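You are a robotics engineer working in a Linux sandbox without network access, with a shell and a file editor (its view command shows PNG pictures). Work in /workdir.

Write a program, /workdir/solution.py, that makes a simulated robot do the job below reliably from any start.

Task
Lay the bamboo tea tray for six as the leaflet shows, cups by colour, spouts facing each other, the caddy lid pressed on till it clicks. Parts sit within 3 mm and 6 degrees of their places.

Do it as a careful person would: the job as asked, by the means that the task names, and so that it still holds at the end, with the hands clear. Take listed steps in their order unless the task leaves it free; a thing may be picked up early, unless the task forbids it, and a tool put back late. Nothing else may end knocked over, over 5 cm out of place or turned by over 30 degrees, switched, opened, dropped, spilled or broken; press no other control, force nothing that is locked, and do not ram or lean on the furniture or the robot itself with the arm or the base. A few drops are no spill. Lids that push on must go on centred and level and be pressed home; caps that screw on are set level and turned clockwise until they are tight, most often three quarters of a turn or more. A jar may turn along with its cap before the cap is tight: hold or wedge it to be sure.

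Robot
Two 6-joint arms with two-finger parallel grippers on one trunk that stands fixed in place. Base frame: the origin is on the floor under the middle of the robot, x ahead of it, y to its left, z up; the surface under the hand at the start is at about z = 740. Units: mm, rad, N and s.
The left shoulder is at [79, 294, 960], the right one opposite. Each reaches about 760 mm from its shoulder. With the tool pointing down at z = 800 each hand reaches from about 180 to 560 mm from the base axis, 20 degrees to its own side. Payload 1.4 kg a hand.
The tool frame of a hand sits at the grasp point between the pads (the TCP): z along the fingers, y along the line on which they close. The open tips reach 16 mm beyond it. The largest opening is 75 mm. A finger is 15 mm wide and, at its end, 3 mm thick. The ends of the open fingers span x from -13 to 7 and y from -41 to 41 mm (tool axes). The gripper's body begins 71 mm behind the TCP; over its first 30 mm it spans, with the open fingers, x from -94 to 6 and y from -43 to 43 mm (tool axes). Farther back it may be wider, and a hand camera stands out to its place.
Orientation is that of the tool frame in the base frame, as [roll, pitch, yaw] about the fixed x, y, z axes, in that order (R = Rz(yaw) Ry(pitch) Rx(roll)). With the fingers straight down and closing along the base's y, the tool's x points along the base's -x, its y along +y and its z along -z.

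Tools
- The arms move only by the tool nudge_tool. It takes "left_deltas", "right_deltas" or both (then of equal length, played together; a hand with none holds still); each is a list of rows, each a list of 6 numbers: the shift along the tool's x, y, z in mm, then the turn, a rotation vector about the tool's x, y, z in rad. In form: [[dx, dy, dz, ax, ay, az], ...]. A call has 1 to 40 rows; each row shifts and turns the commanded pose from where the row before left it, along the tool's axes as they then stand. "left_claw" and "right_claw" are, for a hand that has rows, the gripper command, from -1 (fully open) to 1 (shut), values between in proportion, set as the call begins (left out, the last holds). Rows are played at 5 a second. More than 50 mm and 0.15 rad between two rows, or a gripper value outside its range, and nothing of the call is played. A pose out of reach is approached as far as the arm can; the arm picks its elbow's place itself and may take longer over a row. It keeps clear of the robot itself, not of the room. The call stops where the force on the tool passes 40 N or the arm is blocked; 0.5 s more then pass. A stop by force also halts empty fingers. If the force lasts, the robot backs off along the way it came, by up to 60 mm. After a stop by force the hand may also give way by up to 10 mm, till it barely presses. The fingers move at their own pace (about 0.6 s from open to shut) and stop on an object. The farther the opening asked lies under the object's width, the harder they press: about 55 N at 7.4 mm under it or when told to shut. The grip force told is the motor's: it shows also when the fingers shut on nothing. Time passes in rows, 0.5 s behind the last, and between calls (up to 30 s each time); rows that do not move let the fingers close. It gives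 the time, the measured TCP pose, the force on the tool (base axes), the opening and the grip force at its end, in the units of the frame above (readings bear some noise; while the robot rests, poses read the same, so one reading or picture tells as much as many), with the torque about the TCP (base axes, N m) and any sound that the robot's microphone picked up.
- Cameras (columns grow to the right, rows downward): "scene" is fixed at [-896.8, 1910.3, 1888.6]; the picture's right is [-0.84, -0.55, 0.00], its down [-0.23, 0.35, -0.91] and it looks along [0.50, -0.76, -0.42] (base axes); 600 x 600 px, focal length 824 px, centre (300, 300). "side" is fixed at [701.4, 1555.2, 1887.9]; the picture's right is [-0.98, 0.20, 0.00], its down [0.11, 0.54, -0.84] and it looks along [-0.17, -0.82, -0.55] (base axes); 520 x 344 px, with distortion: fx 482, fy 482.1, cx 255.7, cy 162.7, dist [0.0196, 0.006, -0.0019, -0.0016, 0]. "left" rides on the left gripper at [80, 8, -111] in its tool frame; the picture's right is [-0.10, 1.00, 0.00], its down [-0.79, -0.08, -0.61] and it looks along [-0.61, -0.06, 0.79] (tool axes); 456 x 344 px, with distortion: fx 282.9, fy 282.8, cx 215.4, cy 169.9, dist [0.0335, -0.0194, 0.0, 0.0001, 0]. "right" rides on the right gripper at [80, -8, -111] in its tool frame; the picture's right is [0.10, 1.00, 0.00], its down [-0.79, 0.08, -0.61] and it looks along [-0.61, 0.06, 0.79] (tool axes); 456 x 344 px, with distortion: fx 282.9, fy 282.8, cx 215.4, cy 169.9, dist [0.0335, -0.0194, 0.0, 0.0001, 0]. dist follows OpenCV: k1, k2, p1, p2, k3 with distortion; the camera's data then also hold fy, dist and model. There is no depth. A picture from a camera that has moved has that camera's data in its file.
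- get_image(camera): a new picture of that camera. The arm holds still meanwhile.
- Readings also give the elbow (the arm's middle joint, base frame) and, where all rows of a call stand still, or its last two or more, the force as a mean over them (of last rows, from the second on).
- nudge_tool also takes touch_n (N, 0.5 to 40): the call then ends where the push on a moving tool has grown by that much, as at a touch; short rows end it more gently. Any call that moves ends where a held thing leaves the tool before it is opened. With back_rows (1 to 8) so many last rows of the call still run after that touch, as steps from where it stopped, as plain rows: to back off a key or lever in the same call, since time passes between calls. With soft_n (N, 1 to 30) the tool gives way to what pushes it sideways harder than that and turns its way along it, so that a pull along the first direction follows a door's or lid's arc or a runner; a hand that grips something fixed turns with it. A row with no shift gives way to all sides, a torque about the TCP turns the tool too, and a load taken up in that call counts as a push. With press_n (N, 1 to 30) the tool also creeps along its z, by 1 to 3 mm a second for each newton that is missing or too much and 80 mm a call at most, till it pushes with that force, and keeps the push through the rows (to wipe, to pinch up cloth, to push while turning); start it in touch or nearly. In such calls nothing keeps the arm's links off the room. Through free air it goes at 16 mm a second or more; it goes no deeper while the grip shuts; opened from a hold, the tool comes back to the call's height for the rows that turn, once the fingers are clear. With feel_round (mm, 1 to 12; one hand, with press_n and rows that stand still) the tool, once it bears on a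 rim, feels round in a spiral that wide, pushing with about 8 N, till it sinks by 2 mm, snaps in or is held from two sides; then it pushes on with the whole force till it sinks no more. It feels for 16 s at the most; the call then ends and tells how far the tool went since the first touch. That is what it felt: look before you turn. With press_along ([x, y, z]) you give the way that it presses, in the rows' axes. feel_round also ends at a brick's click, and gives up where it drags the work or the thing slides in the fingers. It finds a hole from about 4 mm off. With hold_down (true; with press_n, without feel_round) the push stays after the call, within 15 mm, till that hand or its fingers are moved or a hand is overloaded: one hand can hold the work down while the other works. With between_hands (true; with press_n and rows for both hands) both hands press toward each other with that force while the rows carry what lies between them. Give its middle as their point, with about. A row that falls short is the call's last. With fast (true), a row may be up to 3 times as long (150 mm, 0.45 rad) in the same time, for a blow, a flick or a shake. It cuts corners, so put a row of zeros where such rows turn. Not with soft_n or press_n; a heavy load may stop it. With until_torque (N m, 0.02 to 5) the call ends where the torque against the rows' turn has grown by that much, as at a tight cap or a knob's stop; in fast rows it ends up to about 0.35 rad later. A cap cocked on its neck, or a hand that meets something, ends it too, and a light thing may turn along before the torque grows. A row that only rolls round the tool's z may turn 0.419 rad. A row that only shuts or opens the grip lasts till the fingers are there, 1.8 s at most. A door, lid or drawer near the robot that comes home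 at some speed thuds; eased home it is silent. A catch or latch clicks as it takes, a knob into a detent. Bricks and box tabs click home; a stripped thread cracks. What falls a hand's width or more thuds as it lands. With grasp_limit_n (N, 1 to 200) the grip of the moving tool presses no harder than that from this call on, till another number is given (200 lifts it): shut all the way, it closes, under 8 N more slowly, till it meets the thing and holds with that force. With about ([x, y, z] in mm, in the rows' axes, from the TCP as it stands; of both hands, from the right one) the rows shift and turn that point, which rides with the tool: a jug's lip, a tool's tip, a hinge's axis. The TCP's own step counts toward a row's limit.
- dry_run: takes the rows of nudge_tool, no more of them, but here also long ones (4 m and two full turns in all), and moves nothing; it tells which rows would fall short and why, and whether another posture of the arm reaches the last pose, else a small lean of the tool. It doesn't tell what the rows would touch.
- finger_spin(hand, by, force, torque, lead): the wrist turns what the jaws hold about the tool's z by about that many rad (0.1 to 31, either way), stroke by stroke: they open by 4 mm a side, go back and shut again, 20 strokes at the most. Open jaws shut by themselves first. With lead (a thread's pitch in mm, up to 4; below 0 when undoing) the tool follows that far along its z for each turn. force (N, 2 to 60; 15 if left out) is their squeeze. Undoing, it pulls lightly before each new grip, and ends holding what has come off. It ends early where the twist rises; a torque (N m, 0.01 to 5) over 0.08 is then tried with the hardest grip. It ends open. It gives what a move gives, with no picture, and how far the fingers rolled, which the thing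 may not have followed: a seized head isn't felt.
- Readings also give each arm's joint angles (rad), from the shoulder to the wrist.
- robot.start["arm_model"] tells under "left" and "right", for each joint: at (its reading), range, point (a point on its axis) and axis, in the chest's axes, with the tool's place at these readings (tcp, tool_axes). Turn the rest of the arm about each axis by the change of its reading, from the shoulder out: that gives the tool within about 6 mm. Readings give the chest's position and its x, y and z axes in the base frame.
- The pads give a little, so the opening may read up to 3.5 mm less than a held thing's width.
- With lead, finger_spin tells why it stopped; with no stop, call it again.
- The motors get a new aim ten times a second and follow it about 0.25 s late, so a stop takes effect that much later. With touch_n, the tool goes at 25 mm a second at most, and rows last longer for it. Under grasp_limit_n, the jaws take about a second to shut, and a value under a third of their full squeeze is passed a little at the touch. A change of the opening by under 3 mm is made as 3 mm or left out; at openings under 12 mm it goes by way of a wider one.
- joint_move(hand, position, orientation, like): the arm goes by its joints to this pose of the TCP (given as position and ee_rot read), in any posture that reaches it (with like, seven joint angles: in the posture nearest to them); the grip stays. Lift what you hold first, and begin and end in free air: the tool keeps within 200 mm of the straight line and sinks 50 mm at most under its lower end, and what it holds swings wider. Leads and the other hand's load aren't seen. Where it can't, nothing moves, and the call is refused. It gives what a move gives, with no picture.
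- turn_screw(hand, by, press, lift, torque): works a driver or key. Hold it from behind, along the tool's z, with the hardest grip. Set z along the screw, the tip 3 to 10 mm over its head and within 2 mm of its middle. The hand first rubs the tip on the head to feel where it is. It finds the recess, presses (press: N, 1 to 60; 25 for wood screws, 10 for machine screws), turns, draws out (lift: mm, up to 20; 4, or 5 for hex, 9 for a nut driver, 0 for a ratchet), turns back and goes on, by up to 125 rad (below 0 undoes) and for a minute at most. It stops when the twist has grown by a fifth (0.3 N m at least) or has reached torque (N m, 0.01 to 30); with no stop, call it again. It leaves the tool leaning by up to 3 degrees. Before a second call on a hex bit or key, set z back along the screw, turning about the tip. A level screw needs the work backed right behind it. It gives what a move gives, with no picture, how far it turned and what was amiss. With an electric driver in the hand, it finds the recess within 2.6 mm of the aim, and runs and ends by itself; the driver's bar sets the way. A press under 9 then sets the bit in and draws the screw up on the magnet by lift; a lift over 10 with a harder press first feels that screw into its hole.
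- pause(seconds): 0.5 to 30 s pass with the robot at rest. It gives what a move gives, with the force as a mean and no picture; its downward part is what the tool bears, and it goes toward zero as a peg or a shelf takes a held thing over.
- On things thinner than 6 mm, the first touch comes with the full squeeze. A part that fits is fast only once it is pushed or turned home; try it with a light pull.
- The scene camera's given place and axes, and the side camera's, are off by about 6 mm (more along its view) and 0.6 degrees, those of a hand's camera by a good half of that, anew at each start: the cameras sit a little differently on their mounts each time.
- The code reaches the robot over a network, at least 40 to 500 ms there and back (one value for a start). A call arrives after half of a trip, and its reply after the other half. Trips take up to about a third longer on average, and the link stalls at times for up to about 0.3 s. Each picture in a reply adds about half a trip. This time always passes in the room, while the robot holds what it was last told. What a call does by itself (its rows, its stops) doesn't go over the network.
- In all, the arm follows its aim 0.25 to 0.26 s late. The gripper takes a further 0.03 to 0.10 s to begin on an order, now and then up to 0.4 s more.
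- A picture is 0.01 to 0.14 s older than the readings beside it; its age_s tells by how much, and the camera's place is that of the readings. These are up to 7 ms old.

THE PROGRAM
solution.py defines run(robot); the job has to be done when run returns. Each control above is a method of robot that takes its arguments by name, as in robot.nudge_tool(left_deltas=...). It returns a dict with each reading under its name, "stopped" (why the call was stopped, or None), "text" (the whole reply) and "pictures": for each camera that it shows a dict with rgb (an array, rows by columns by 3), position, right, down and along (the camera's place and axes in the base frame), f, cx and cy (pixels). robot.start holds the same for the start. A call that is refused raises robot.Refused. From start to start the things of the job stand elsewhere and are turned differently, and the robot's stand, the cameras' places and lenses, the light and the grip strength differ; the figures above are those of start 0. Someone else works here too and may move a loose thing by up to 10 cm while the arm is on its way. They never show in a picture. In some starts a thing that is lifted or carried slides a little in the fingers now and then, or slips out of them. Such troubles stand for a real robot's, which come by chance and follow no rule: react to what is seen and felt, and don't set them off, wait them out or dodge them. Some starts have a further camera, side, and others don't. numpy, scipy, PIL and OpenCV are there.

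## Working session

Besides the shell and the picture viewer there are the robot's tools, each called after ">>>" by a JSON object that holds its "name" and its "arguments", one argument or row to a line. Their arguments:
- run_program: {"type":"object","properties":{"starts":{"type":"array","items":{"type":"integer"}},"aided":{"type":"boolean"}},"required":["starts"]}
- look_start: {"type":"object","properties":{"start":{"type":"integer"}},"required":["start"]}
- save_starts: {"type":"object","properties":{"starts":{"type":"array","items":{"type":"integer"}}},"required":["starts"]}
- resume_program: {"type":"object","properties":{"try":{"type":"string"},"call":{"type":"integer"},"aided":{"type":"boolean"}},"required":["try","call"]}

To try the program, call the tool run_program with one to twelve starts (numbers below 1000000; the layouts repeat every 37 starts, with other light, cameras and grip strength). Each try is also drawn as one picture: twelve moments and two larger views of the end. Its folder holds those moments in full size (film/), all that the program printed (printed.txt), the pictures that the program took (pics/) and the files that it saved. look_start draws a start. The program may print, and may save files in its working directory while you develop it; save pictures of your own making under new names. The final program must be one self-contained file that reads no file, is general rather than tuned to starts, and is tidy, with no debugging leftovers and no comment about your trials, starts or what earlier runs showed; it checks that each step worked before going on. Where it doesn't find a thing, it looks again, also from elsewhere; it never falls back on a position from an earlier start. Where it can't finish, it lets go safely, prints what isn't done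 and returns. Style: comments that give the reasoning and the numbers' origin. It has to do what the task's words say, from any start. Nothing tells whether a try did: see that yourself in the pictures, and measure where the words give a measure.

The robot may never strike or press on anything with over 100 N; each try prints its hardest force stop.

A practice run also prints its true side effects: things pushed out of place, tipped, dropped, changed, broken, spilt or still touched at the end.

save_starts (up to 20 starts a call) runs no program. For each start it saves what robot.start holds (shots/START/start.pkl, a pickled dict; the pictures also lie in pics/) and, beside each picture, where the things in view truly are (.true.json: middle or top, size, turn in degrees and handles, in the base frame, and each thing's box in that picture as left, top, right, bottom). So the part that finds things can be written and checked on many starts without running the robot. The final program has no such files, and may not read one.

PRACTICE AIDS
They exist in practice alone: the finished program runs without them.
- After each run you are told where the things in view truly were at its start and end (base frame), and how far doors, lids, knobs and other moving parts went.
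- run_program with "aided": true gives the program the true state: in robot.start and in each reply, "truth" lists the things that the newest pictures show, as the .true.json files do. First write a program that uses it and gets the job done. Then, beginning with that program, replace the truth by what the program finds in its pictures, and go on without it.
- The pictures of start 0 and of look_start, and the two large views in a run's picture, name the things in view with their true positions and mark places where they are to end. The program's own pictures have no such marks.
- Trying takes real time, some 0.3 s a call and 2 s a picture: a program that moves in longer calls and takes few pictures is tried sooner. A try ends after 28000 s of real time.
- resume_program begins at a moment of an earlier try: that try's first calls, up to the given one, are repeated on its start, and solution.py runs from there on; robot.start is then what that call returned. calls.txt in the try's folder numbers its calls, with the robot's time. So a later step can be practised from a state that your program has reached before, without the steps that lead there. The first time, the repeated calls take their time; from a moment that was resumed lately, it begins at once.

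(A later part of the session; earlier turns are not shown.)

```bash
cd /workdir && cat src/40*.py src/50*.py
```

```text
# ---------------------------------------------------------------------------
# Seeing: poses and the arms' errors are fitted to the edges in the pictures.
# ---------------------------------------------------------------------------

def small(error):
    return pose(error[:3], rot(error[3:]))


class Thing:
    """Something with a shape and a pose.

    `rest` is counted from the tool while a `hand` holds it, from the `tray` while it rides on that."""

    def __init__(self, name, shape, rest=None, spread=(1,) * 6, hand=None, tray=None):
        self.name, self.shape, self.hand, self.tray = name, shape, hand, tray
        self.false_alarms = 0
        self.put(rest, spread)

    def put(self, rest, spread):
        self.rest, self.error = rest, Unknown(spread)

    def pose(self, tool=None):
        own = self.rest @ small(self.error.value)
        if self.hand:
            return (self.hand.tool() if tool is None else tool) @ own
        return self.tray.pose() @ own if self.tray else own

    def move(self, there, spread, hand=None, tray=None):
        """Note that it is at this pose of the base frame, and with what it moves from now on."""
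        self.hand, self.tray = hand, tray
        self.put(inverse(hand.tool() if hand else tray.pose() if tray else np.eye(4)) @ there, spread)


class Picture:
    """A hand camera's picture, with the joint readings at which it was taken."""

    BODY_ROW = 255  # from this row on the gripper's body is in the way
    # What the calibration leaves unexplained: errors of the joints, and a shift.
    SLACK = np.array([0.0025, 0.0015, 0.0015, 0.002, 0.003, 0.003, 0.1, 0.1, 0.1])

    def __init__(self, arm, data):
        self.arm, self.rgb = arm, data["rgb"]
        self.smooth = cv2.GaussianBlur(self.rgb.astype(np.float32), (0, 0), 0.7)
        self.focal, self.centre = np.array([data["f"], data["fy"]]), np.array([data["cx"], data["cy"]])
        self.distortion = data["dist"][:2]
        self.q = arm.q
        self.slack = Unknown(self.SLACK)
        self.fingers = Thing("fingers", Fingers(arm.width), np.eye(4), hand=arm)
        self.mask_fingers()

    def tool(self):
        return self.arm.tool_at(self.q, self.slack.value)

    def camera(self):
        return self.tool() @ self.arm.mount()

    def project(self, points):
        """Pixels of points given in the camera's frame."""
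        flat = points[..., :2] / np.maximum(points[..., 2:], 1.0)
        square = np.minimum((flat * flat).sum(-1, keepdims=True), 1.5)
        return flat * (1 + square * (self.distortion[0] + square * self.distortion[1])) * self.focal + self.centre

    def mask_fingers(self):
        """Mark the pixels that show the room rather than the hand or the picture's border."""
        self.free = np.zeros(self.rgb.shape[:2], np.uint8)
        self.free[3:self.BODY_ROW, 3:-3] = 1
        for slab in self.fingers.shape.slabs():
            pixels = self.project(apply(inverse(self.arm.mount()), slab))
            cv2.fillConvexPoly(self.free, cv2.convexHull(pixels.round().astype(np.int32)), 0)
        self.free = cv2.erode(self.free, np.ones((5, 5), np.uint8))

    def shows(self, pixels):
        rows, columns = self.free.shape
        at = np.clip(np.rint(pixels), 0, [columns - 1, rows - 1]).astype(int)
        return self.free[at[..., 1], at[..., 0]] > 0

    def colours(self, pixels, image=None):
        pixels = pixels.astype(np.float32)
        return cv2.remap(self.smooth if image is None else image, pixels[..., 0], pixels[..., 1],
                         cv2.INTER_CUBIC, borderMode=cv2.BORDER_REPLICATE)

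    def from_above(self, xs, ys, height):
        """The pixels of a level grid at this height, where it is in view, and how far away."""
        view = inverse(self.camera()).astype(np.float32)
        seen = (xs[:, None, None] * view[:3, 0] + ys[None, :, None] * view[:3, 1]
                + np.float32(height) * view[:3, 2] + view[:3, 3])
        pixels = self.project(seen)
        return pixels, self.shows(pixels) & (seen[..., 2] > 30), np.linalg.norm(seen, axis=2)

    def tints(self):
        """For each colour in COLOURS, how likely each pixel is of it."""
        light = np.log(cv2.pyrDown(self.rgb).astype(np.float32) + 12) - self.arm.table_colour
        shade = np.stack([light[..., 0] - light[..., 1], light[..., 2] - light[..., 1], light.mean(2)], -1)
        odds = {name: (1 + (((shade - np.float32(mean)) / np.float32(spread)) ** 2).sum(2) / 6) ** -4.5
                / math.prod(spread) for name, (mean, spread) in COLOURS.items()}
        total = sum(odds.values()) + 1.0  # one more share stands for any other colour
        return {name: share / total for name, share in odds.items()}

    def tint(self, colour, pixels):
        return self.colours(pixels.reshape(-1, pixels.shape[-2], 2) / 2, self.tints[colour]).reshape(pixels.shape[:-1])

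    def unhidden(self, points, others, tool):
        """Which of these points (camera frame) have none of the other things in front of them."""
        view = inverse(tool @ self.arm.mount())
        clear = np.ones(len(points), bool)
        lengths = np.linalg.norm(points, axis=1)
        for other in others:
            there = view @ other.pose(tool)
            middle = apply(there, other.shape.middle)
            along = np.minimum(points @ middle / lengths, lengths)
            near = clear & (middle @ middle - along * (2 * points @ middle / lengths - along) < other.shape.ball ** 2)
            if near.any():
                back = inverse(there)
                clear[near] = ~other.shape.hides(apply(back, points[near]), back[:3, 3])
        return clear

    def outline(self, thing, scene=()):
        """The thing's visible edge points in its own frame, their pixels and the edges' normals there."""
        tool = self.tool()
        there = inverse(tool @ self.arm.mount()) @ thing.pose(tool)
        eye = inverse(there)[:3, 3]
        if thing is not self.fingers:
            x, y, z = apply(there, thing.shape.middle)
            if z < -thing.shape.ball or max(abs(x) - 0.87 * z, -y - 0.61 * z, y - 0.33 * z) > 1.4 * thing.shape.ball:
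                return np.zeros((0, 3)), np.zeros((0, 2)), np.zeros((0, 2))
        points, directions = thing.shape.edges(eye, max(2.0, np.linalg.norm(eye) / 80))
        seen = apply(there, points)
        pixels = self.project(seen)
        along = self.project(seen + 0.5 * directions @ there[:3, :3].T) - pixels
        normals = along[:, ::-1] * [1, -1] / (np.linalg.norm(along, axis=1)[:, None] + 1e-9)
        keep = seen[:, 2] > 30
        if thing is not self.fingers:
            keep &= self.shows(pixels)
            keep[keep] = self.unhidden(seen[keep], [other for other in scene if other is not thing], tool)
        return points[keep], pixels[keep], normals[keep]

    def edges_near(self, pixels, normals, reach, signed):
        """Offset along each normal to the best edge within `reach` pixels, and its contrast."""
        pitch = 0.5 if reach < 8 else 1.0
        steps = np.arange(-reach - 2, reach + 2.01, pitch)
        spots = pixels[:, None] + steps[:, None] * normals[:, None]
        beside = 1.2 * normals[:, None, ::-1] * [1, -1]
        colours = (self.colours(spots - beside) + self.colours(spots) + self.colours(spots + beside)) / 3
        slope = (colours[:, 2:] - colours[:, :-2]) / (2 * pitch)
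        light = slope.mean(2)
        # Changes of hue count more than those of brightness, which shadows cause too.
        strength = light if signed else np.sqrt(light ** 2 + 3 * ((slope - light[..., None]) ** 2).mean(2))
        level = colours[:, 1:-1].mean(2) + 25
        steps, rows = steps[1:-1], np.arange(len(pixels))
        inner = strength[:, 1:-1]
        peaks = (inner >= strength[:, 2:]) & (inner > strength[:, :-2]) & (inner > 0)
        merit = np.sqrt(np.abs(inner) / level[:, 1:-1]) * np.exp(-0.7 * (steps[1:-1] / reach) ** 2) * peaks
        best = merit.argmax(1) + 1
        before, top, after = strength[rows, best - 1], strength[rows, best], strength[rows, best + 1]
        offsets = steps[best] + pitch * np.clip(0.5 * (before - after) / (before - 2 * top + after - 1e-9), -1, 1)
        return offsets, np.where(peaks.any(1), top / level[rows, best], 0.0)

    def match(self, thing, scene, reach):
        """Edge points of a thing with their offsets from the picture's edges and their weights."""
        points, pixels, normals = self.outline(thing, scene)
        if not len(points):
            return points, normals, np.zeros(0), np.zeros(0)
        offsets, contrast = self.edges_near(pixels, normals, reach, thing.shape.signed)
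        weights = contrast ** 2 / (contrast ** 2 + 0.03 ** 2)  # the table's grain stays under 0.03
        if thing is not self.fingers:
            weights *= self.shows(pixels + offsets[:, None] * normals)
        return points, normals, offsets, weights

    def bears_out(self, thing, scene):
        """The pixels of the thing's outline, and for each a share from 0 to 1 of an edge right on it."""
        points, _, offsets, weights = self.match(thing, scene, 2.5)
        pixels = self.project(apply(inverse(self.camera()) @ thing.pose(self.tool()), points))
        return pixels, weights * np.exp(-0.5 * (offsets / 0.9) ** 2)

    def camera_motions(self, unknowns):
        """How the camera moves, in its own frame, for each component of these unknowns."""
        back, motions = inverse(self.camera()), {}
        for unknown in (self.arm.mount_error, self.arm.joint_error, self.slack):
            if unknown in unknowns:
                columns = []
                for i, value in enumerate(unknown.value):
                    unknown.value[i] = value + 1e-5
                    step = back @ self.camera()
                    unknown.value[i] = value
                    columns.append(np.concatenate([step[:3, 3], turn_of(step[:3, :3])]) / 1e-5)
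                motions[unknown] = np.array(columns).T
        return motions


def fit(pictures, things, unknowns, reaches, scene=(), fingers=False):
    """Adjust the unknowns until the things' edges lie on those in the pictures.

    One robust Gauss-Newton step is made for each search reach (pixels).
    Returns each unknown's standard deviations."""
    ends = np.cumsum([len(unknown.value) for unknown in unknowns])
    slots = {unknown: slice(end - len(unknown.value), end) for unknown, end in zip(unknowns, ends)}
    for reach in reaches:
        scale = max(0.5, reach / 4)
        stiffness = np.concatenate([unknown.spread for unknown in unknowns]) ** -2.0
        normal = np.diag(stiffness)
        pull = stiffness * np.concatenate([unknown.mean - unknown.value for unknown in unknowns])
        for picture in pictures:
            tool, motions = picture.tool(), None
            view = inverse(tool @ picture.arm.mount())
            for thing in list(things) + [picture.fingers] * fingers:
                points, normals, offsets, weights = picture.match(thing, scene, reach)
                if len(points) < 4:
                    continue
                motions = picture.camera_motions(slots) if motions is None else motions
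                seen = apply(view @ thing.pose(tool), points)
                slope = normals * picture.focal / seen[:, 2:]
                slope = np.column_stack([slope, -(slope * seen[:, :2]).sum(1) / seen[:, 2]])
                by_camera = -np.hstack([slope, np.cross(seen, slope)])
                blocks = {unknown: by_camera @ motion for unknown, motion in motions.items()
                          if thing.hand is None or unknown is picture.arm.mount_error}
                for moved in (thing, thing.tray):
                    if moved and moved.error in slots:
                        there = view @ moved.pose(tool)
                        along = slope @ there[:3, :3]
                        turned = np.cross(apply(inverse(there), seen), along)
                        blocks[moved.error] = np.hstack([along @ rot(moved.error.value[3:]).T, turned])
                weights = weights / (1 + (offsets / scale) ** 2) ** 2 / (1.5 * scale) ** 2
                for one, a in blocks.items():
                    pull[slots[one]] += a.T @ (weights * offsets)
                    for other, b in blocks.items():
                        normal[slots[one], slots[other]] += (a.T * weights) @ b
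        step = np.linalg.solve(normal, pull)
        for unknown in unknowns:
            unknown.value += step[slots[unknown]]
    deviations = np.sqrt(np.diag(np.linalg.inv(normal)))
    return {unknown: deviations[slots[unknown]] for unknown in unknowns}


def support(pictures, thing, scene=()):
    """How many of the thing's edge points have an edge on them, and how many are in view."""
    borne = [picture.bears_out(thing, scene)[1] for picture in pictures]
    return sum(shares.sum() for shares in borne), sum(len(shares) for shares in borne)


# ---------------------------------------------------------------------------
# Calibrating: the fingers tell how a camera sits, the tray what the joints read wrong.
# ---------------------------------------------------------------------------

COARSE = (16, 12, 9, 6, 4, 3)  # search reaches in pixels, step by step
FINE = (4, 3, 2, 2)
TRAY_SPREAD = (60, 60, 0.1, 0.0005, 0.0005, 0.2)


def merit(found, total):
    """Evidence for a fit: edges that are there count for it, missing ones against it."""
    return found - 0.35 * total


def calibrate_mount(arm, pictures):
    """Fit the camera's place to the fingers' outline, from several first guesses."""
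    error, trials = arm.mount_error, []
    for guess in np.vstack([np.zeros(6), 5 * np.eye(6)[:3], -5 * np.eye(6)[:3]]):
        error.value = guess
        fit(pictures[::3], [], [error], COARSE, fingers=True)
        trials.append((sum(support([picture], picture.fingers)[0] for picture in pictures[::3]), error.value))
    error.value = max(trials, key=lambda trial: trial[0])[1]
    fit(pictures, [], [error], FINE, fingers=True)
    for picture in pictures:
        picture.mask_fingers()


def tray_guesses(picture, count=2):
    """Rough poses of the tray: rectangles of thin dark lines in the picture as seen from above."""
    pitch, size = 5.0, 93
    xs, ys = np.arange(-50, 950, pitch, np.float32), np.arange(-560, 560, pitch, np.float32)
    light = np.log(picture.smooth.mean(2) + 15)
    light[picture.free == 0] = 0
    lines = np.minimum(cv2.morphologyEx(light, cv2.MORPH_BLACKHAT, np.ones((15, 15))), 0.5)
    pixels, visible, distance = picture.from_above(xs, ys, TABLE + Tray.RIM)
    lines = picture.colours(pixels, cv2.GaussianBlur(lines, (0, 0), 1.5))
    lines = cv2.GaussianBlur(lines * (visible & (distance < 650)), (0, 0), 1.2)
    corners = np.array([(1, 1, 0), (1, -1, 0), (-1, -1, 0), (-1, 1, 0)]) * [*Tray.HALF - 3, 0] / pitch
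    peaks = []
    for yaw in np.arange(0, math.pi, math.pi / 48):
        for scale in (0.9, 1.0, 1.1):  # an uncalibrated arm misjudges its height by a tenth
            template = np.zeros((size, size), np.float32)
            for grown, value in ((0.86, -0.5), (1.14, -0.5), (1.0, 1.0)):
                outline = (corners * scale * grown @ rot([0, 0, yaw]).T)[:, 1::-1] + size // 2
                cv2.polylines(template, [outline.round().astype(np.int32)], True, value)
            _, score, _, (column, row) = cv2.minMaxLoc(cv2.matchTemplate(lines, template, cv2.TM_CCORR))
            peaks.append((score, upright([xs[row + size // 2], ys[column + size // 2], TABLE], yaw)))
    guesses = []
    for _, guess in sorted(peaks, key=lambda peak: -peak[0]):
        if len(guesses) < count and all(flat_distance(guess, other) > 25
                                        or abs(wrap(4 * (yaw_of(guess) - yaw_of(other)))) > 0.5 for other in guesses):
            guesses.append(guess)
    # Only the recesses tell which side is which.
    return [guess @ upright([0, 0, 0], quarter * math.pi / 2) for guess in guesses for quarter in range(4)]


def calibrate_joints(arm, pictures):
    """Find the tray with this arm alone and fit its joints' errors; returns the tray as it sees it."""
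    tray, error, trials = Thing("tray", Tray()), arm.joint_error, []
    for picture in pictures:
        error.value = np.zeros(len(ERROR_MEAN))
        for guess in tray_guesses(picture):
            error.value = np.zeros(len(ERROR_MEAN))
            tray.put(guess, TRAY_SPREAD)
            fit([picture], [tray], [tray.error, error], (24, 20) + COARSE)
            trials.append((merit(*support([picture], tray)), picture, tray.pose(), error.value))
    outcomes = []
    for _, first, guess, error.value in sorted(trials, key=lambda trial: -trial[0])[:3]:
        tray.put(guess, TRAY_SPREAD)
        used = [first]
        for picture in sorted(pictures, key=lambda picture: np.abs(picture.q - first.q).sum())[1:]:
            if join(picture, tray):
                used.append(picture)
                fit(used, [tray], [tray.error, error] + [one.slack for one in used], FINE)
        outcomes.append((merit(*support(used, tray)), tray.pose(), error.value.copy(),
                         [picture.slack.value for picture in pictures], len(used)))
        for picture in pictures:
            picture.slack.value = np.zeros(9)
    score, found, error.value, slacks, count = max(outcomes, key=lambda outcome: outcome[0])
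    for picture, slack in zip(pictures, slacks):
        picture.slack.value = slack
    return found if count >= 2 and score > 60 else None


def join(picture, tray):
    """Pull one more picture onto the tray, from several first guesses; True if it fits."""
    if len(picture.outline(tray)[0]) < 60:
        return False
    slack, narrow, trials = picture.slack, picture.slack.spread, []
    slack.spread = 5 * narrow
    for guess in np.vstack([np.zeros(9), 0.04 * np.eye(9)[[0, 2, 3, 5]], -0.04 * np.eye(9)[[0, 2, 3, 5]]]):
        slack.value = guess
        fit([picture], [tray], [slack], (24,) + COARSE)
        found, total = support([picture], tray)
        trials.append((merit(found, total), slack.value))
        if found > 0.55 * total > 30:
            break
    score, best = max(trials, key=lambda trial: trial[0])
    slack.spread, slack.value = narrow, best if score > 5 else np.zeros(9)
    return score > 5


def calibrate_colour(arm, pictures, tray):
    """Take the table's colour round the tray as this camera's reference."""
    xs, ys = np.arange(260, 620, 6, np.float32), np.arange(-400, 400, 6, np.float32) + np.float32(tray.pose()[1, 3])
    grid = np.stack(np.meshgrid(xs, ys, [TABLE], indexing="ij"), -1)[:, :, 0]
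    beside = (np.abs(apply(inverse(tray.pose()), grid)[..., :2]) > Tray.HALF + 20).any(2)
    samples = []
    for picture in pictures:
        pixels, visible, distance = picture.from_above(xs, ys, TABLE)
        samples.append(picture.colours(pixels)[visible & beside & (distance < 550)])
    arm.table_colour = np.log(np.median(np.vstack(samples), axis=0) + 12)
```

```bash
cd /workdir && cat src/55*.py src/60*.py
```

```text
# ---------------------------------------------------------------------------
# Finding parts: blobs of their colour are tried against their outline.
# ---------------------------------------------------------------------------

# Spreads of poses: of the tray and of a part as last seen, of a part known only to stand on a level
# surface, of one in the fingers, of one just let go, and of one that may have fallen.
TRAY_SEEN = (1.5, 1.5, 0.1, 0.0005, 0.0005, 0.005)
SEEN = (1.5, 1.5, 0.3, 0.003, 0.003, 0.03)
ON_TABLE = (10, 10, 0.3, 0.003, 0.003, 0.2)
IN_HAND = (2, 2, 2, 0.03, 0.03, 0.05)
LET_GO = (3, 3, 3, 0.06, 0.06, 0.1)
ANY_WAY = (8, 8, 8, 0.2, 0.2, 0.2)
# The share of its outline that a picture bears out is above 0.5 for a thing that is there and below 0.3 if not.
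SURE, PRESENT, ABSENT = 0.7, 0.42, 0.33


def borne_out(pictures, thing, scene):
    found, total = support(pictures, thing, scene)
    return found / max(total, 15)


def refit(pictures, thing, scene, spread, guesses, reaches=COARSE[1:], slacks=()):
    """Fit a thing by itself from several first guesses, and keep the result if the pictures bear it out.

    The guesses are moves in its own frame, the likeliest first; a later one has to fit clearly better."""
    rest, error, best = thing.rest, thing.error, (-np.inf, 0, None, [])
    for guess in guesses:
        thing.put(rest @ small(error.value) @ guess, spread)
        for slack in slacks:
            slack.value = slack.mean.copy()
        fit(pictures, [thing], [thing.error, *slacks], reaches, scene)
        found, total = support(pictures, thing, scene)
        if merit(found, total) > best[0] + 0.04 * total:
            best = (merit(found, total), found / max(total, 15), thing.rest @ small(thing.error.value),
                    [slack.value for slack in slacks])
        if best[1] > SURE:
            break
    thing.rest, thing.error = (best[2], Unknown(error.spread)) if best[1] > PRESENT else (rest, error)
    for slack, value in zip(slacks, best[3]):
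        slack.value = value if best[1] > PRESENT else slack.mean.copy()
    return best[1] > PRESENT


def refit_held(picture, part, scene):
    """A held part may have slid down in the fingers, or swung about their pads."""
    across, pads = inverse(part.rest)[:3, 1], (KINDS[part.name].tips + 5) * UP
    slides = [pose(rise * UP) for rise in (0, -3, 3, -6, 6, -10, -15)]
    swings = [about(pads, sign * turn * across) for turn in (0.12, 0.25, 0.4, 0.55) for sign in (1, -1)]
    return refit([picture], part, scene, IN_HAND, slides + swings, COARSE[2:])


def tint_map(pictures, colour, xs, ys, height):
    """Over a level grid: the weighted sum of the pictures' likeness to a colour, and the sum of weights."""
    tinted, weight = 0.0, 0.0
    for picture in pictures:
        pixels, visible, distance = picture.from_above(xs, ys, height)
        share = visible * (300 / np.maximum(distance, 200)) ** 3
        tinted, weight = tinted + share * picture.tint(colour, pixels), weight + share
    return tinted, weight


def blobs(pictures, colour, discs, area, floor):
    """Places in the area (x from, x to, y from, y to) over which these discs (height, radius) show the colour.

    They come with a score up to 1, the best first."""
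    pitch, score = 3.0, 0.0
    xs, ys = np.arange(*area[:2], pitch, np.float32), np.arange(*area[2:], pitch, np.float32)
    for height, radius in discs:
        tinted, weight = tint_map(pictures, colour, xs, ys, floor + height)
        out = np.hypot(*np.mgrid[-15:16, -15:16]) * pitch / radius
        for region, sign in ((out < 0.9, 1), ((out > 1.15) & (out < 1.5), -1)):
            region = region / region.sum()
            score += sign * cv2.filter2D(tinted, -1, region) / (cv2.filter2D(weight, -1, region) + 0.03)
    score /= len(discs)
    peaks = np.argwhere((score == cv2.dilate(score, np.ones((9, 9)))) & (score > 0.15))
    peaks = sorted(peaks, key=lambda peak: -score[tuple(peak)])
    return [(score[row, column], upright([xs[row], ys[column], floor])) for row, column in peaks]


def tinted_share(pictures, thing, points_in, scene):
    """The mean likeness to the thing's colour over its visible points, as chosen by `points_in(picture)`."""
    tinted, count = 0.0, 0
    for picture in pictures:
        tool = picture.tool()
        seen = apply(inverse(picture.camera()) @ thing.pose(tool), points_in(picture))
        seen = seen[picture.shows(picture.project(seen)) & (seen[:, 2] > 30)]
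        seen = seen[picture.unhidden(seen, [other for other in scene if other is not thing], tool)]
        if len(seen):
            tinted += picture.tint(KINDS[thing.name].colour, picture.project(seen)).sum()
            count += len(seen)
    return tinted / max(count, 1)


def turn_to_fit(pictures, thing, scene, spread=ON_TABLE):
    """Turn a pot or pitcher about its axis until handle and spout lie on its colour and edges."""
    start, trials = thing.rest @ small(thing.error.value), []
    beads = thing.shape.beads[:, [0, 0, 1]] * [1, 0, 1]
    for yaw in np.arange(0, 2 * math.pi, 0.1):
        thing.put(start @ upright(ORIGIN, yaw), spread)
        trials.append((tinted_share(pictures, thing, lambda _: beads, scene), yaw))
    peaks = [trial for i, trial in enumerate(trials) if trial[0] >= max(trials[i - 1], trials[(i + 1) % len(trials)])[0]]
    fits = []
    for _, yaw in sorted(peaks, reverse=True)[:3]:
        thing.put(start @ upright(ORIGIN, yaw), spread)
        fit(pictures, [thing], [thing.error], FINE, scene)
        fits.append((merit(*support(pictures, thing, scene)), thing.rest @ small(thing.error.value)))
    thing.put(max(fits, key=lambda one: one[0])[1], spread)


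def coloured_middle(kind):
    return UP * np.mean(kind.discs, axis=0)[0]


def colour_share(pictures, thing, scene):
    """How much of the area just inside the thing's outline has its colour."""
    middle = coloured_middle(KINDS[thing.name])
    return tinted_share(pictures, thing, lambda picture: middle + 0.7 * (picture.outline(thing)[0] - middle), scene)


def best_views(pictures, thing, scene, count=4):
    """The nearest pictures that show the thing."""
    place = thing.pose()[:3, 3]
    pictures = sorted(pictures, key=lambda picture: np.linalg.norm(picture.camera()[:3, 3] - place))
    return list(itertools.islice((picture for picture in pictures if len(picture.outline(thing, scene)[0]) >= 12), count))


def try_out(pictures, name, guess, scene):
    """Fit a part of this kind near the guess; returns it and the pictures that show it best."""
    thing = Thing(name, KINDS[name].shape, guess, ON_TABLE)
    pictures = best_views(pictures, thing, scene)
    if thing.shape.tubes:
        # Handle and spout pull a blob aside, and would mislead the fit while their direction is unknown.
        body, fits = Thing(name, thing.shape.plain()), []
        for shift in np.vstack([np.zeros(3), 8 * circle(4)]):
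            body.put(shifted(guess, shift), ON_TABLE)
            fit(pictures, [body], [body.error], COARSE[2:], scene)
            fits.append((merit(*support(pictures, body, scene)), body.pose()))
        score, thing.rest = max(fits, key=lambda one: one[0])
        if score > 0:
            turn_to_fit(pictures, thing, scene)
    else:
        fit(pictures, [thing], [thing.error], COARSE[2:], scene)
    thing.put(thing.pose(), ON_TABLE)
    return thing, pictures


def overlap(a, b):
    return flat_distance(a.pose(), b.pose()) < 0.8 * (a.shape.radius + b.shape.radius)


def find_parts(pictures, wanted, room):
    """Parts of the wanted kinds (name: how many) that stand on the table and are not yet known.

    Guesses are taken in the order of their merit, and each edge in a picture counts for one thing only."""
    scene, standing = room.things, room.standing()
    trials, parts = [], []
    for name, count in wanted.items():
        guesses = [guess for _, guess in blobs(pictures, KINDS[name].colour, KINDS[name].discs, room.area(), TABLE)
                   if room.bears(guess) and all(flat_distance(guess, thing.pose()) > 25 for thing in standing)]
        # Other kinds of the same colour take up some of the best places.
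        rivals = sum(kind.count for other, kind in KINDS.items() if other != name and kind.colour == KINDS[name].colour)
        trials += [try_out(pictures, name, guess, scene) for guess in guesses[:count + rivals + 2]]
    unclaimed = {picture: np.ones(picture.free.shape, np.float32) for picture in pictures}

    def claim(thing):
        for picture in pictures:
            pixels, shares = picture.bears_out(thing, scene + parts)
            for column, row in pixels[shares > 0.3].round().astype(int).tolist():
                cv2.circle(unclaimed[picture], (column, row), 3, 0, -1)

    def worth(thing, views):
        found = total = 0
        for picture in views:
            pixels, shares = picture.bears_out(thing, scene + parts)
            if len(shares):
                found += shares @ picture.colours(pixels[None], unclaimed[picture]).ravel().clip(0, 1)
                total += len(shares)
        return merit(found * min(1.0, colour_share(views, thing, scene + parts) / 0.4), total)

    for thing in standing:
        claim(thing)
    queue = [(worth(*trial), trial) for trial in trials]
    while queue:
        queue.sort(key=lambda entry: entry[0])
        _, (thing, views) = queue.pop()
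        if (sum(part.name == thing.name for part in parts) == wanted[thing.name]
                or any(overlap(thing, other) for other in standing + parts)):
            continue
        score = worth(thing, views)
        if queue and 4 < score < queue[-1][0]:
            queue.append((score, (thing, views)))
        elif score > 4:
            parts.append(thing)
            claim(thing)
    return parts


def sightings(pictures, name, room, area):
    """Points at any height where the pictures show this kind's colour and no known thing accounts for it.

    They come with a score up to 1, the best first."""
    kind, found = KINDS[name], []
    discs = [(0, np.mean(kind.discs, axis=0)[1])]
    for height in (8, 20, 32, 45, 60, 75):
        for score, place in blobs(pictures, kind.colour, discs, area, TABLE + height):
            for thing in room.standing():
                columns = thing.shape.columns(thing.pose())
                if (np.hypot(*(columns[:, :2] - place[:2, 3]).T) < columns[:, 3] + discs[0][1] / 2).any():
                    # A part may have come to rest on another, but seldom does.
                    score *= 0 if (KINDS[thing.name].colour if thing.name in KINDS else "walnut") == kind.colour else 0.6
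            if score > 0.15 and any(room.bears(upright([*place[:2, 3], floor]), -15) for floor in FLOORS):
                found.append((score, place[:3, 3]))
    best = []
    for score, point in sorted(found, key=lambda one: -one[0]):
        if all(np.linalg.norm((point - other)[:2]) > 30 for _, other in best):
            best.append((score, point))
    return best


def resting_poses(kind, point, floor):
    """Poses in which a part may have come to rest with its coloured middle near this point."""
    poses = []
    for lean, count in ((0, 1), (1.5, 12), (0.3, 6), (0.9, 10), (math.pi, 1), (2.3, 8)):
        for bearing in np.arange(count) * 2 * math.pi / count:
            there = pose(point, rot([0, 0, bearing]) @ rot([0, lean, 0])) @ pose(-coloured_middle(kind))
            above = kind.shape.plain().lowest(there) - floor
            poses.append(shifted(there, -above * UP) if above < 15 else there)
    return poses


def locate(pictures, thing, room):
    """Fit a part to pictures from several sides: where it was thought to be, or else in any pose near that.

    True if they bear it out."""
    kind, scene, slacks, there = KINDS[thing.name], room.things, [picture.slack for picture in pictures], thing.pose()
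    for slack in slacks:  # where few known things are in view, the pictures are a little at odds
        slack.mean, slack.spread = slack.value.copy(), np.array([1e-4] * 6 + [1.2, 1.2, 0.8])
    refit(pictures, thing, scene, LET_GO, [pose()], COARSE[2:], slacks)
    if borne_out(pictures, thing, scene) < 0.6:
        # Handle and spout would mislead the fit while their direction is unknown.
        body = Thing(thing.name, kind.shape.plain(), thing.pose())
        guesses = [thing.pose()] + [shifted(there, -drop * UP) for drop in (5, 10, 20, 40)
                                    if kind.shape.lowest(there) - drop > room.floor_under(there[:3, 3]) - 10]
        x, y, _ = apply(there, coloured_middle(kind))
        for _, point in sightings(pictures, thing.name, room, (x - 130, x + 130, y - 130, y + 130))[:2]:
            guesses += resting_poses(kind, point, room.floor_under(point))
        back = inverse(body.pose())
        if not refit(pictures, body, scene, ANY_WAY, [back @ guess for guess in guesses], COARSE, slacks):
            return False
        # A fit that is nearly right may still have caught a wrong edge here and there.
        middle = coloured_middle(kind)
        refit(pictures, body, scene, LET_GO, [pose()] + [pose(rise * UP) for rise in (5, -5)]
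              + [about(middle, 0.25 * way) for way in circle(4)], COARSE[2:], slacks)
        thing.move(body.pose(), LET_GO)
        if kind.shape.tubes:
            turn_to_fit(pictures, thing, scene, LET_GO)
    return borne_out(pictures, thing, scene) > PRESENT and colour_share(pictures, thing, scene) > 0.15


# ---------------------------------------------------------------------------
# The room: what stands where, and how far a hand keeps from it.
# ---------------------------------------------------------------------------

# Spheres (x, y, z, radius) in the tool frame round the gripper's body and the wrist, with some mm to spare.
HAND_BALLS = np.array([(x, y, -86, 19) for x in (-80, -56, -32, -8) for y in (-29, 0, 29)]
                      + [(-44, 0, -135, 56), (-82, 0, -160, 48), (-44, 0, -185, 50), (35, 0, -111, 14)], float)
CAMERA_RADIUS = 23.0
FLOORS = TABLE, TABLE + Tray.DECK


class Room:
    FAR = 830.0  # no hand reaches a thing beyond this x
    WALL = 18.0  # the wall stands this far beyond the table's right end
    ORGANISER = 60.0  # height of the box at the left
    LEAFLET = 212.0  # half its width; it leans back by 45 degrees
    PLATFORM = np.array([150.0, 430.0, 835.0])  # front, half width and top of the plate that bears the arms

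    ARM_BASES = np.array([(60, 300, 1015, 72), (60, -300, 1015, 72)], float)
    OTHER_ARM = 290.0  # the parked arm keeps beyond this distance from the middle

    def __init__(self, tray):
        self.tray = tray
        holder = Thing("holder", HOLDER, pose([*Tray.HOLDER, Tray.DECK]), (0.01,) * 6, tray=tray)
        self.things = [tray, holder]

    def measure(self, pictures):
        """Find the table's edges, the organiser and the leaflet by their colours."""
        pitch = 4.0
        xs, ys = np.arange(100, 960, pitch, np.float32), np.arange(-760, 700, pitch, np.float32)

        def shares(colour):
            tinted, weight = tint_map(pictures, colour, xs, ys, TABLE)
            return np.float32((tinted + 0.0005) / (weight + 0.001))

        grey, wood, bamboo = shares("grey") - 0.5, shares("table"), shares("bamboo")
        middle, beside = (xs > 280) & (xs < 640), ys > self.tray.pose()[1, 3] + 220
        self.right = ys[np.cumsum(grey[middle].sum(0)[ys < -350]).argmax()] + pitch / 2
        self.near = xs[np.cumsum(grey[:, abs(ys) < 350].sum(1)[xs < 400]).argmax()] + pitch / 2
        self.left = ys[beside][np.cumsum((wood - bamboo)[middle].sum(0)[beside]).argmax()]
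        # The leaflet's foot is a white strip with bare table before and beside it.
        grey[(xs < self.near + 40)[:, None] | (ys < self.right + 8)] = -0.5
        grid = np.stack(np.meshgrid(np.arange(-24, 25), np.arange(-64, 65), [0], indexing="ij"), -1)[:, :, 0] * pitch
        trials = []
        for yaw in np.arange(-0.36, 0.37, 0.03):
            x, y, _ = np.abs(grid @ rot([0, 0, yaw]) - [10, 0, 0]).T
            strip = (x < 10) & (y < self.LEAFLET)
            template = np.float32(2 * strip) - ((x < 22) & (y < self.LEAFLET + 30) & ((grid @ rot([0, 0, yaw])).T[0] < 20))
            _, score, _, (column, row) = cv2.minMaxLoc(cv2.matchTemplate(grey, template.T, cv2.TM_CCORR))
            trials.append((score, upright([xs[row + 24], ys[column + 64], TABLE], yaw)))
        self.leaflet = max(trials, key=lambda trial: trial[0])[1]

    def standing(self):
        return [thing for thing in self.things[1:] if not thing.hand]

    def area(self):
        return self.near - 40, self.FAR, self.right - 40, self.left + 40

    def floor_under(self, point):
        return FLOORS[int(self.beside_tray(point) < 0)]

    def beside_tray(self, points):
        """How far these points are outside the tray's outline; below zero within it."""
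        return (np.abs(apply(inverse(self.tray.pose()), points)[..., :2]) - Tray.HALF).max(-1)

    def bears(self, place, margin=0.0):
        """Whether there is table under this pose, or the tray's deck if it is at that height, with a margin."""
        x, y, z = place[:3, 3]
        if z > TABLE + Tray.FLOOR / 2:
            return self.beside_tray([x, y, z]) < -margin
        behind, across, _ = apply(inverse(self.leaflet), [x, y, z])
        return (min(x - self.near, self.FAR - x, y - self.right, self.left - y, self.beside_tray([x, y, z])) > margin
                and max(-behind, abs(across) - self.LEAFLET) > margin)

    def settle(self, thing, there, spread):
        """Note where a thing stands; over the tray it goes along with that."""
        thing.move(there, spread, tray=self.tray if self.beside_tray(apply(there, thing.shape.middle)) < 0 else None)

    def columns(self, but=(), berth=0.0):
        """Upright cylinders (x, y, top, radius) round all that stands about, wider by `berth` for loose things."""
        return np.vstack([self.ARM_BASES] + [thing.shape.columns(thing.pose()) + [0, 0, 0, 0 if thing.tray else berth]
                                             for thing in self.standing() if thing not in but])

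    def gaps(self, balls, columns, low=0):
        """Each sphere's distance from all else; the first `low` ones may come right down to the table or the deck."""
        x, y, z, radius = balls.T
        under = z - radius - TABLE
        columns = columns[np.hypot(*(columns[:, :2] - balls[0, :2]).T) < 260]
        apart = np.hypot(x[:, None] - columns[:, 0], y[:, None] - columns[:, 1]) - radius[:, None] - columns[:, 3]
        things = np.maximum(apart, under[:, None] + TABLE - columns[:, 2]).min(1, initial=np.inf)
        beside_tray = self.beside_tray(balls[:, :3]) - radius
        over_deck = beside_tray + 2 * radius < -Tray.RIM_WIDTH
        may_sink = (np.arange(len(balls)) < low) & (under > np.where(over_deck, Tray.DECK, 0) - 1)
        tray = np.where(may_sink & over_deck, np.inf, np.maximum(beside_tray, under - Tray.RIM))
        behind, across, _ = apply(inverse(self.leaflet), balls[:, :3]).T
        leaflet = np.maximum((z - TABLE - behind) / math.sqrt(2), np.abs(across) - self.LEAFLET) - radius
        platform = np.maximum(np.maximum(x - self.PLATFORM[0], np.abs(y) - self.PLATFORM[1]), z - self.PLATFORM[2])
        return np.min([things, tray, leaflet, platform - radius - 8, np.where(may_sink, np.inf, under),
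                       y - radius - self.right + self.WALL,
                       np.maximum(self.left - y - radius, under - self.ORGANISER)], axis=0)

    def clearance(self, arm, tool, width, columns, low=False, held=None):
        """How far the hand, with what it holds, keeps from all else; if `low`, the fingers may be at the table."""
        fingers = finger_balls(round(width))
        balls = np.vstack([fingers, HAND_BALLS, [*arm.told_mount[:3, 3], CAMERA_RADIUS]])
        balls[:, :3] = apply(tool, balls[:, :3])
        if held:
            balls = np.vstack([balls, held.shape.balls(held.pose(tool))])
        gaps = self.gaps(balls, columns, len(fingers) if low else 0)
        return np.minimum(gaps, arm.sign * balls[:, 1] - balls[:, 3] + self.OTHER_ARM).min()


@functools.lru_cache
def finger_balls(width):
    return Fingers(width).balls()
```

```bash
cd /workdir && cat src/65*.py
```

```text
# ---------------------------------------------------------------------------
# Planning: which arm holds a part how, so that it can both take it and set it down.
# ---------------------------------------------------------------------------

# The jaws stay level, so the tilt at which a standing part is taken is the one at which it is set down.
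TILTS = np.array([-0.3, -0.15, 0, 0.1, 0.2, 0.3, 0.4, 0.5, 0.6, 0.7, 0.78, 0.86, 0.94, 1.02, 1.1, 1.2])
HEADINGS = np.arange(48) * 2 * math.pi / 48  # counted from the part's own x
PLAY = 7.0  # room between each open finger and the part
HOVER = 45.0  # least height above a grasp from which the part is looked at
APPROACH = 15.0  # height above a seat's mouth at which a part is set straight
SAFE_LEVEL = TABLE + 125  # for the TCP: the tips are above the brush, and so above anything moved unseen
AWKWARD = 4.0  # above this cost, setting the part down on the way is considered
FALLEN = 0.3  # a part that leans more is taken across its axis and stood up

# `grasp` is the tool's pose for taking the part and `heading` its heading for setting it down:
# in its seat, or else on `spot`, where it may be let go leaning ahead by `lean`.
Move = namedtuple("Move", "cost arm grasp heading spot lean", defaults=(None, None, None, None, 0.0))


def cheapest(moves):
    return min(moves, key=lambda move: move.cost, default=Move(np.inf))


def opening_for(kind):
    return min(OPENING, kind.width + 2 * PLAY)


def hover_for(kind):
    return max(HOVER, kind.shape.height - kind.tips + 15)


def grasp_pose(kind, there, heading, tilt):
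    """The tool's pose for holding a part that stands `there`, with its axis through the middle of the pads."""
    ahead = np.interp(tilt, [-0.3, 0, 0.35], [-4, 1, 7])
    height = 16.6 * math.cos(tilt) + 5 * abs(math.sin(tilt)) - 5  # over the pads' middle, 5 above the fingertips
    middle = apply(there, UP * (kind.tips + 5)) + UP * height
    return tool_pose(middle - [ahead * math.cos(heading), ahead * math.sin(heading), 0], heading, tilt)


def grip_on(part):
    """The tool's pose in the frame of the part that it holds."""
    return inverse(part.pose(np.eye(4)))


def holding(part, there, heading, lean=0.0):
    """The tool's pose that has the held part standing `there`, or tipped ahead by `lean` and resting on that level."""
    grip = grip_on(part)
    tool = upright(there[:3, 3], heading - heading_of(grip)) @ grip
    if lean:
        tool = about(apply(there, part.shape.middle), lean * tool[:3, 1]) @ tool
        tool = shifted(tool, (there[2, 3] - part.shape.lowest(part.pose(tool))) * UP)
    return tool


def obstacles(room, part, there, with_tubes=True):
    """What the hand has to keep clear of when it holds the part in this pose."""
    columns = room.columns(but=[part])
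    # What the part sits in lies right under the fingertips by design.
    columns = columns[np.hypot(*(columns[:, :2] - there[:2, 3]).T) > 8]
    own = part.shape.columns(there)
    return np.vstack([columns, own[own[:, 3] < 7]]) if with_tubes and part.shape.tubes else columns


def tool_cost(room, arm, tool, kind, columns, depth=0.0):
    """How awkward it is to hold a part from this pose, `depth` down in a seat; infinite if it can't be done."""
    q = arm.joints(inverse(arm.footing()) @ tool)
    spare = min((q - JOINT_LOW).min(), (JOINT_HIGH - q).min())
    if spare < 0.02 or not arm.reaches(shifted(tool, max(hover_for(kind), depth + APPROACH) * UP)):
        return np.inf
    gap = room.clearance(arm, tool, opening_for(kind), columns, low=True)
    # A tilted camera sees the table badly; a nearly straight elbow and a turned wrist steer badly.
    return (3 * (tilt_of(tool) - 0.1) ** 2 + 0.25 * q[5] ** 2 + 0.5 * q[4] ** 2
            + 10 * max(0, 0.45 - spare) ** 2 + 12 / gap ** 1.5) if gap > 1 else np.inf


def grasp_costs(room, arm, part, there, depth=0.0, with_tubes=True):
    """The cost of holding the part `there`, for each tilt and heading."""
    kind, columns, headings = KINDS[part.name], obstacles(room, part, there, with_tubes), HEADINGS + yaw_of(there)
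    costs = np.array([[tool_cost(room, arm, grasp_pose(kind, there, heading, tilt), kind, columns, depth)
                       for heading in headings] for tilt in TILTS])
    # The fingers meet a part that leans toward one of them at different heights.
    return costs + 30 * (there[1, 2] * np.cos(headings) - there[0, 2] * np.sin(headings)) ** 2


def held_costs(room, part, there, depth=0.0, lean=0.0):
    """The same for a part that stays in the fingers as it is now, so that only the heading is free."""
    columns = obstacles(room, part, there, with_tubes=False)
    costs = [tool_cost(room, part.hand, holding(part, there, heading, lean), KINDS[part.name], columns, depth)
             for heading in HEADINGS + yaw_of(there)]
    return np.tile(costs, (len(TILTS), 1))


def best_move(arm, part, pick_costs, put_costs, there):
    """The cheapest pair of grasps for bringing the part `there`; one with a spout is held alike at both ends."""
    if part.shape.tubes:
        i, j = np.unravel_index((pick_costs + put_costs).argmin(), pick_costs.shape)
        k = j
    else:
        i = (pick_costs.min(1) + put_costs.min(1)).argmin()
        j, k = pick_costs[i].argmin(), put_costs[i].argmin()
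    grasp = grasp_pose(KINDS[part.name], part.pose(), HEADINGS[j] + yaw_of(part.pose()), TILTS[i])
    return Move(pick_costs[i, j] + put_costs[i, k], arm, grasp, HEADINGS[k] + yaw_of(there))


def free_spots(room, part, on_deck=False):
    """Bare places on the table, and if asked on the tray's deck, spread out, the roomiest first."""
    tray, columns = room.tray.pose(), room.columns(but=[part])
    grid = [upright([x, y, TABLE]) for x in range(220, 700, 20) for y in range(-420, 421, 20)]
    # The flat stretches of the deck between the recesses.
    grid += [upright(apply(tray, [x, y, Tray.DECK])) for x in (-46, 46) for y in (-56, 26) if on_deck]
    rooms = [((np.hypot(*(columns[:, :2] - spot[:2, 3]).T) - columns[:, 3]).min(), spot)
             for spot in grid if room.bears(spot, part.shape.radius + 15)]
    spots = []
    for free, spot in sorted(rooms, key=lambda entry: -entry[0]):
        if free > part.shape.extent + 8 and all(flat_distance(spot, other) > 70 for other in spots):
            spots.append(spot)
    return spots


def by_way_of_spot(room, part, pick_costs, put_costs, on_deck=False, lean=0.0):
    """The first leg of the cheapest way by a spot where the part is set down and taken anew, by either arm.

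    The costs are given for each arm. If no way leads on to the seat, any spot that can be reached is named."""
    ways = []
    for spot in free_spots(room, part, on_deck):
        costs = {arm: grasp_costs(room, arm, part, spot, with_tubes=False) for arm in {*put_costs, *pick_costs}}
        down = {part.hand: held_costs(room, part, spot, lean=lean)} if part.hand else costs
        for turn in range(0, len(HEADINGS), 2) if part.shape.tubes else [0]:
            there = spot @ upright(ORIGIN, HEADINGS[turn])
            first = cheapest(best_move(arm, part, cost, np.roll(down[arm], -turn, axis=1), there)
                             for arm, cost in pick_costs.items())
            onward = cheapest(best_move(arm, part, np.roll(costs[arm], -turn, axis=1), cost, there)
                              for arm, cost in put_costs.items())
            ways.append(first._replace(cost=first.cost + min(onward.cost, 100) + 1, spot=there, lean=lean))
    return cheapest(ways)


def leans_for(shape):
    """The leans at which a part may be let go: up to half of that at which it would fall over, or on its side."""
    rocking = [0.13, 0.26] if shape.profile[1, 0] > 0.25 * shape.height else []
    lying = [1.45] if shape.height > 1.4 * shape.radius else []
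    return [0.0] + [sign * lean for lean in rocking + lying for sign in (1, -1)]


def righting_move(room, arms, part, there):
    """A grasp across the axis of a part that has fallen over, from which the wrist can stand it up.

    Where there is none, one is named for laying it down in a better direction."""
    kind, columns, moves = KINDS[part.name], obstacles(room, part, there), []
    bearing, floor = math.atan2(there[1, 2], there[0, 2]), part.shape.lowest(there)
    # Tipped up about the jaws' line, this frame is that of the standing part.
    tipped = pose(there[:3, 3], rot([0, 0, bearing]) @ rot([0, lean_of(there), 0]))
    for sense, tilt, lower in itertools.product((1, -1), np.arange(-0.8, 0.95, 0.075), {0, 15 * (kind.tips > 30)}):
        held_tilt = wrap(tilt + sense * lean_of(there))
        # Near the table, the gripper's body bounds the tilt one way and the camera the other.
        lean = next((lean for lean in leans_for(part.shape) if -0.72 < wrap(held_tilt - lean) < 0.9), None)
        if lean is not None:
            tool = tipped @ grasp_pose(kind, pose(-lower * UP), 0 if sense > 0 else math.pi, held_tilt)
            lift = max(0, floor + 1.5 + 16.6 * math.cos(tilt) + 5 * abs(math.sin(tilt)) - tool[2, 3])
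            tool = shifted(tool, lift * UP)
            extra = 6 * abs(lean) + 3 * (wrap(held_tilt - lean) - 0.2) ** 2 + lower / 15 + lift / 3
            moves += [Move(tool_cost(room, arm, tool, kind, columns) + extra, arm, tool) for arm in arms]
    return cheapest(moves)


def laying_move(room, part, lean):
    """Where to lay the held part on its side so that it can be stood up from there."""
    arm, moves = part.hand, []
    for spot in free_spots(room, part)[:8]:
        costs = held_costs(room, part, spot, lean=lean)[0]
        for k in [k for k in range(0, len(HEADINGS), 3) if costs[k] < np.inf]:
            onward = righting_move(room, [arm], part, part.pose(holding(part, spot, HEADINGS[k], lean)))
            moves.append(Move(costs[k] + min(onward.cost, 100), arm, None, HEADINGS[k], spot, lean))
    return cheapest(moves)


def raised(arm, tool, level):
    """The pose straight above this one at the level, or as near to it as the arm reaches."""
    for rise in np.arange(level - tool[2, 3], 0, -10):
        if arm.reaches(shifted(tool, rise * UP)):
            return shifted(tool, rise * UP)
    return tool


def route(room, arm, goal, width):
    """Joint readings for a way up, across and down to the goal that keeps 20 mm from everything if it can.

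    A part is carried no higher than need be, and stays at that level over the goal for a look."""
    start, held, ways = arm.aim(), arm.holds, []
    columns, levels = room.columns(), SAFE_LEVEL + np.array([0, 25, 50])
    if held:
        columns = room.columns(berth=30)
        levels = TABLE + np.array([45, 60, 75, 90, 110, 130, 160]) + start[2, 3] - held.shape.lowest(held.pose(start))
    for level in [0] * (flat_distance(start, goal) < 30) + list(levels):
        ends = raised(arm, start, level), raised(arm, goal, level)
        first, last = (arm.reading_for(end) for end in ends)
        # An arch of the shoulder lifts the hand and draws it in, away from the wall and the leaflet.
        for arch in (0.0, 0.2, 0.4):
            def at(share):
                lift = arch * math.sin(math.pi * share) * np.array([0, -1, 0, 1, 0, 0])
                return np.clip(first + share * (last - first) + lift, JOINT_LOW - 0.1, JOINT_HIGH + 0.05)

            tools = [arm.tool_at(at(share)) for share in np.linspace(0, 1, 21)]
            gaps = np.array([room.clearance(arm, tool, width, columns, held=held) for tool in tools])
            length = sum(max(np.linalg.norm(b[:3, 3] - a[:3, 3]), 320 * np.linalg.norm(turn_of(a[:3, :3].T @ b[:3, :3])))
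                         for a, b in zip(tools, tools[1:]))
            climb = 2 * max(tool[2, 3] for tool in tools) - start[2, 3] - goal[2, 3]
            ways.append(((np.maximum(20 - gaps, 0) ** 2).sum() + 0.05 * length + (0.25 if held else 0.05) * climb,
                         tools, ends, [at(share) for share in paced(length, 38)]))
    _, tools, ends, across = min(ways, key=lambda way: way[0])
    columns = room.columns()
    if min(room.clearance(arm, tool, width, columns, held=held) for tool in tools[1:]) < -5:
        raise Trouble("there is no free way")
    up = arm.line(start, ends[0], 30) if ends[0] is not start else []
    down = arm.line(ends[1], goal, 30) if ends[1] is not goal and not held else []
    return up + across + down
```

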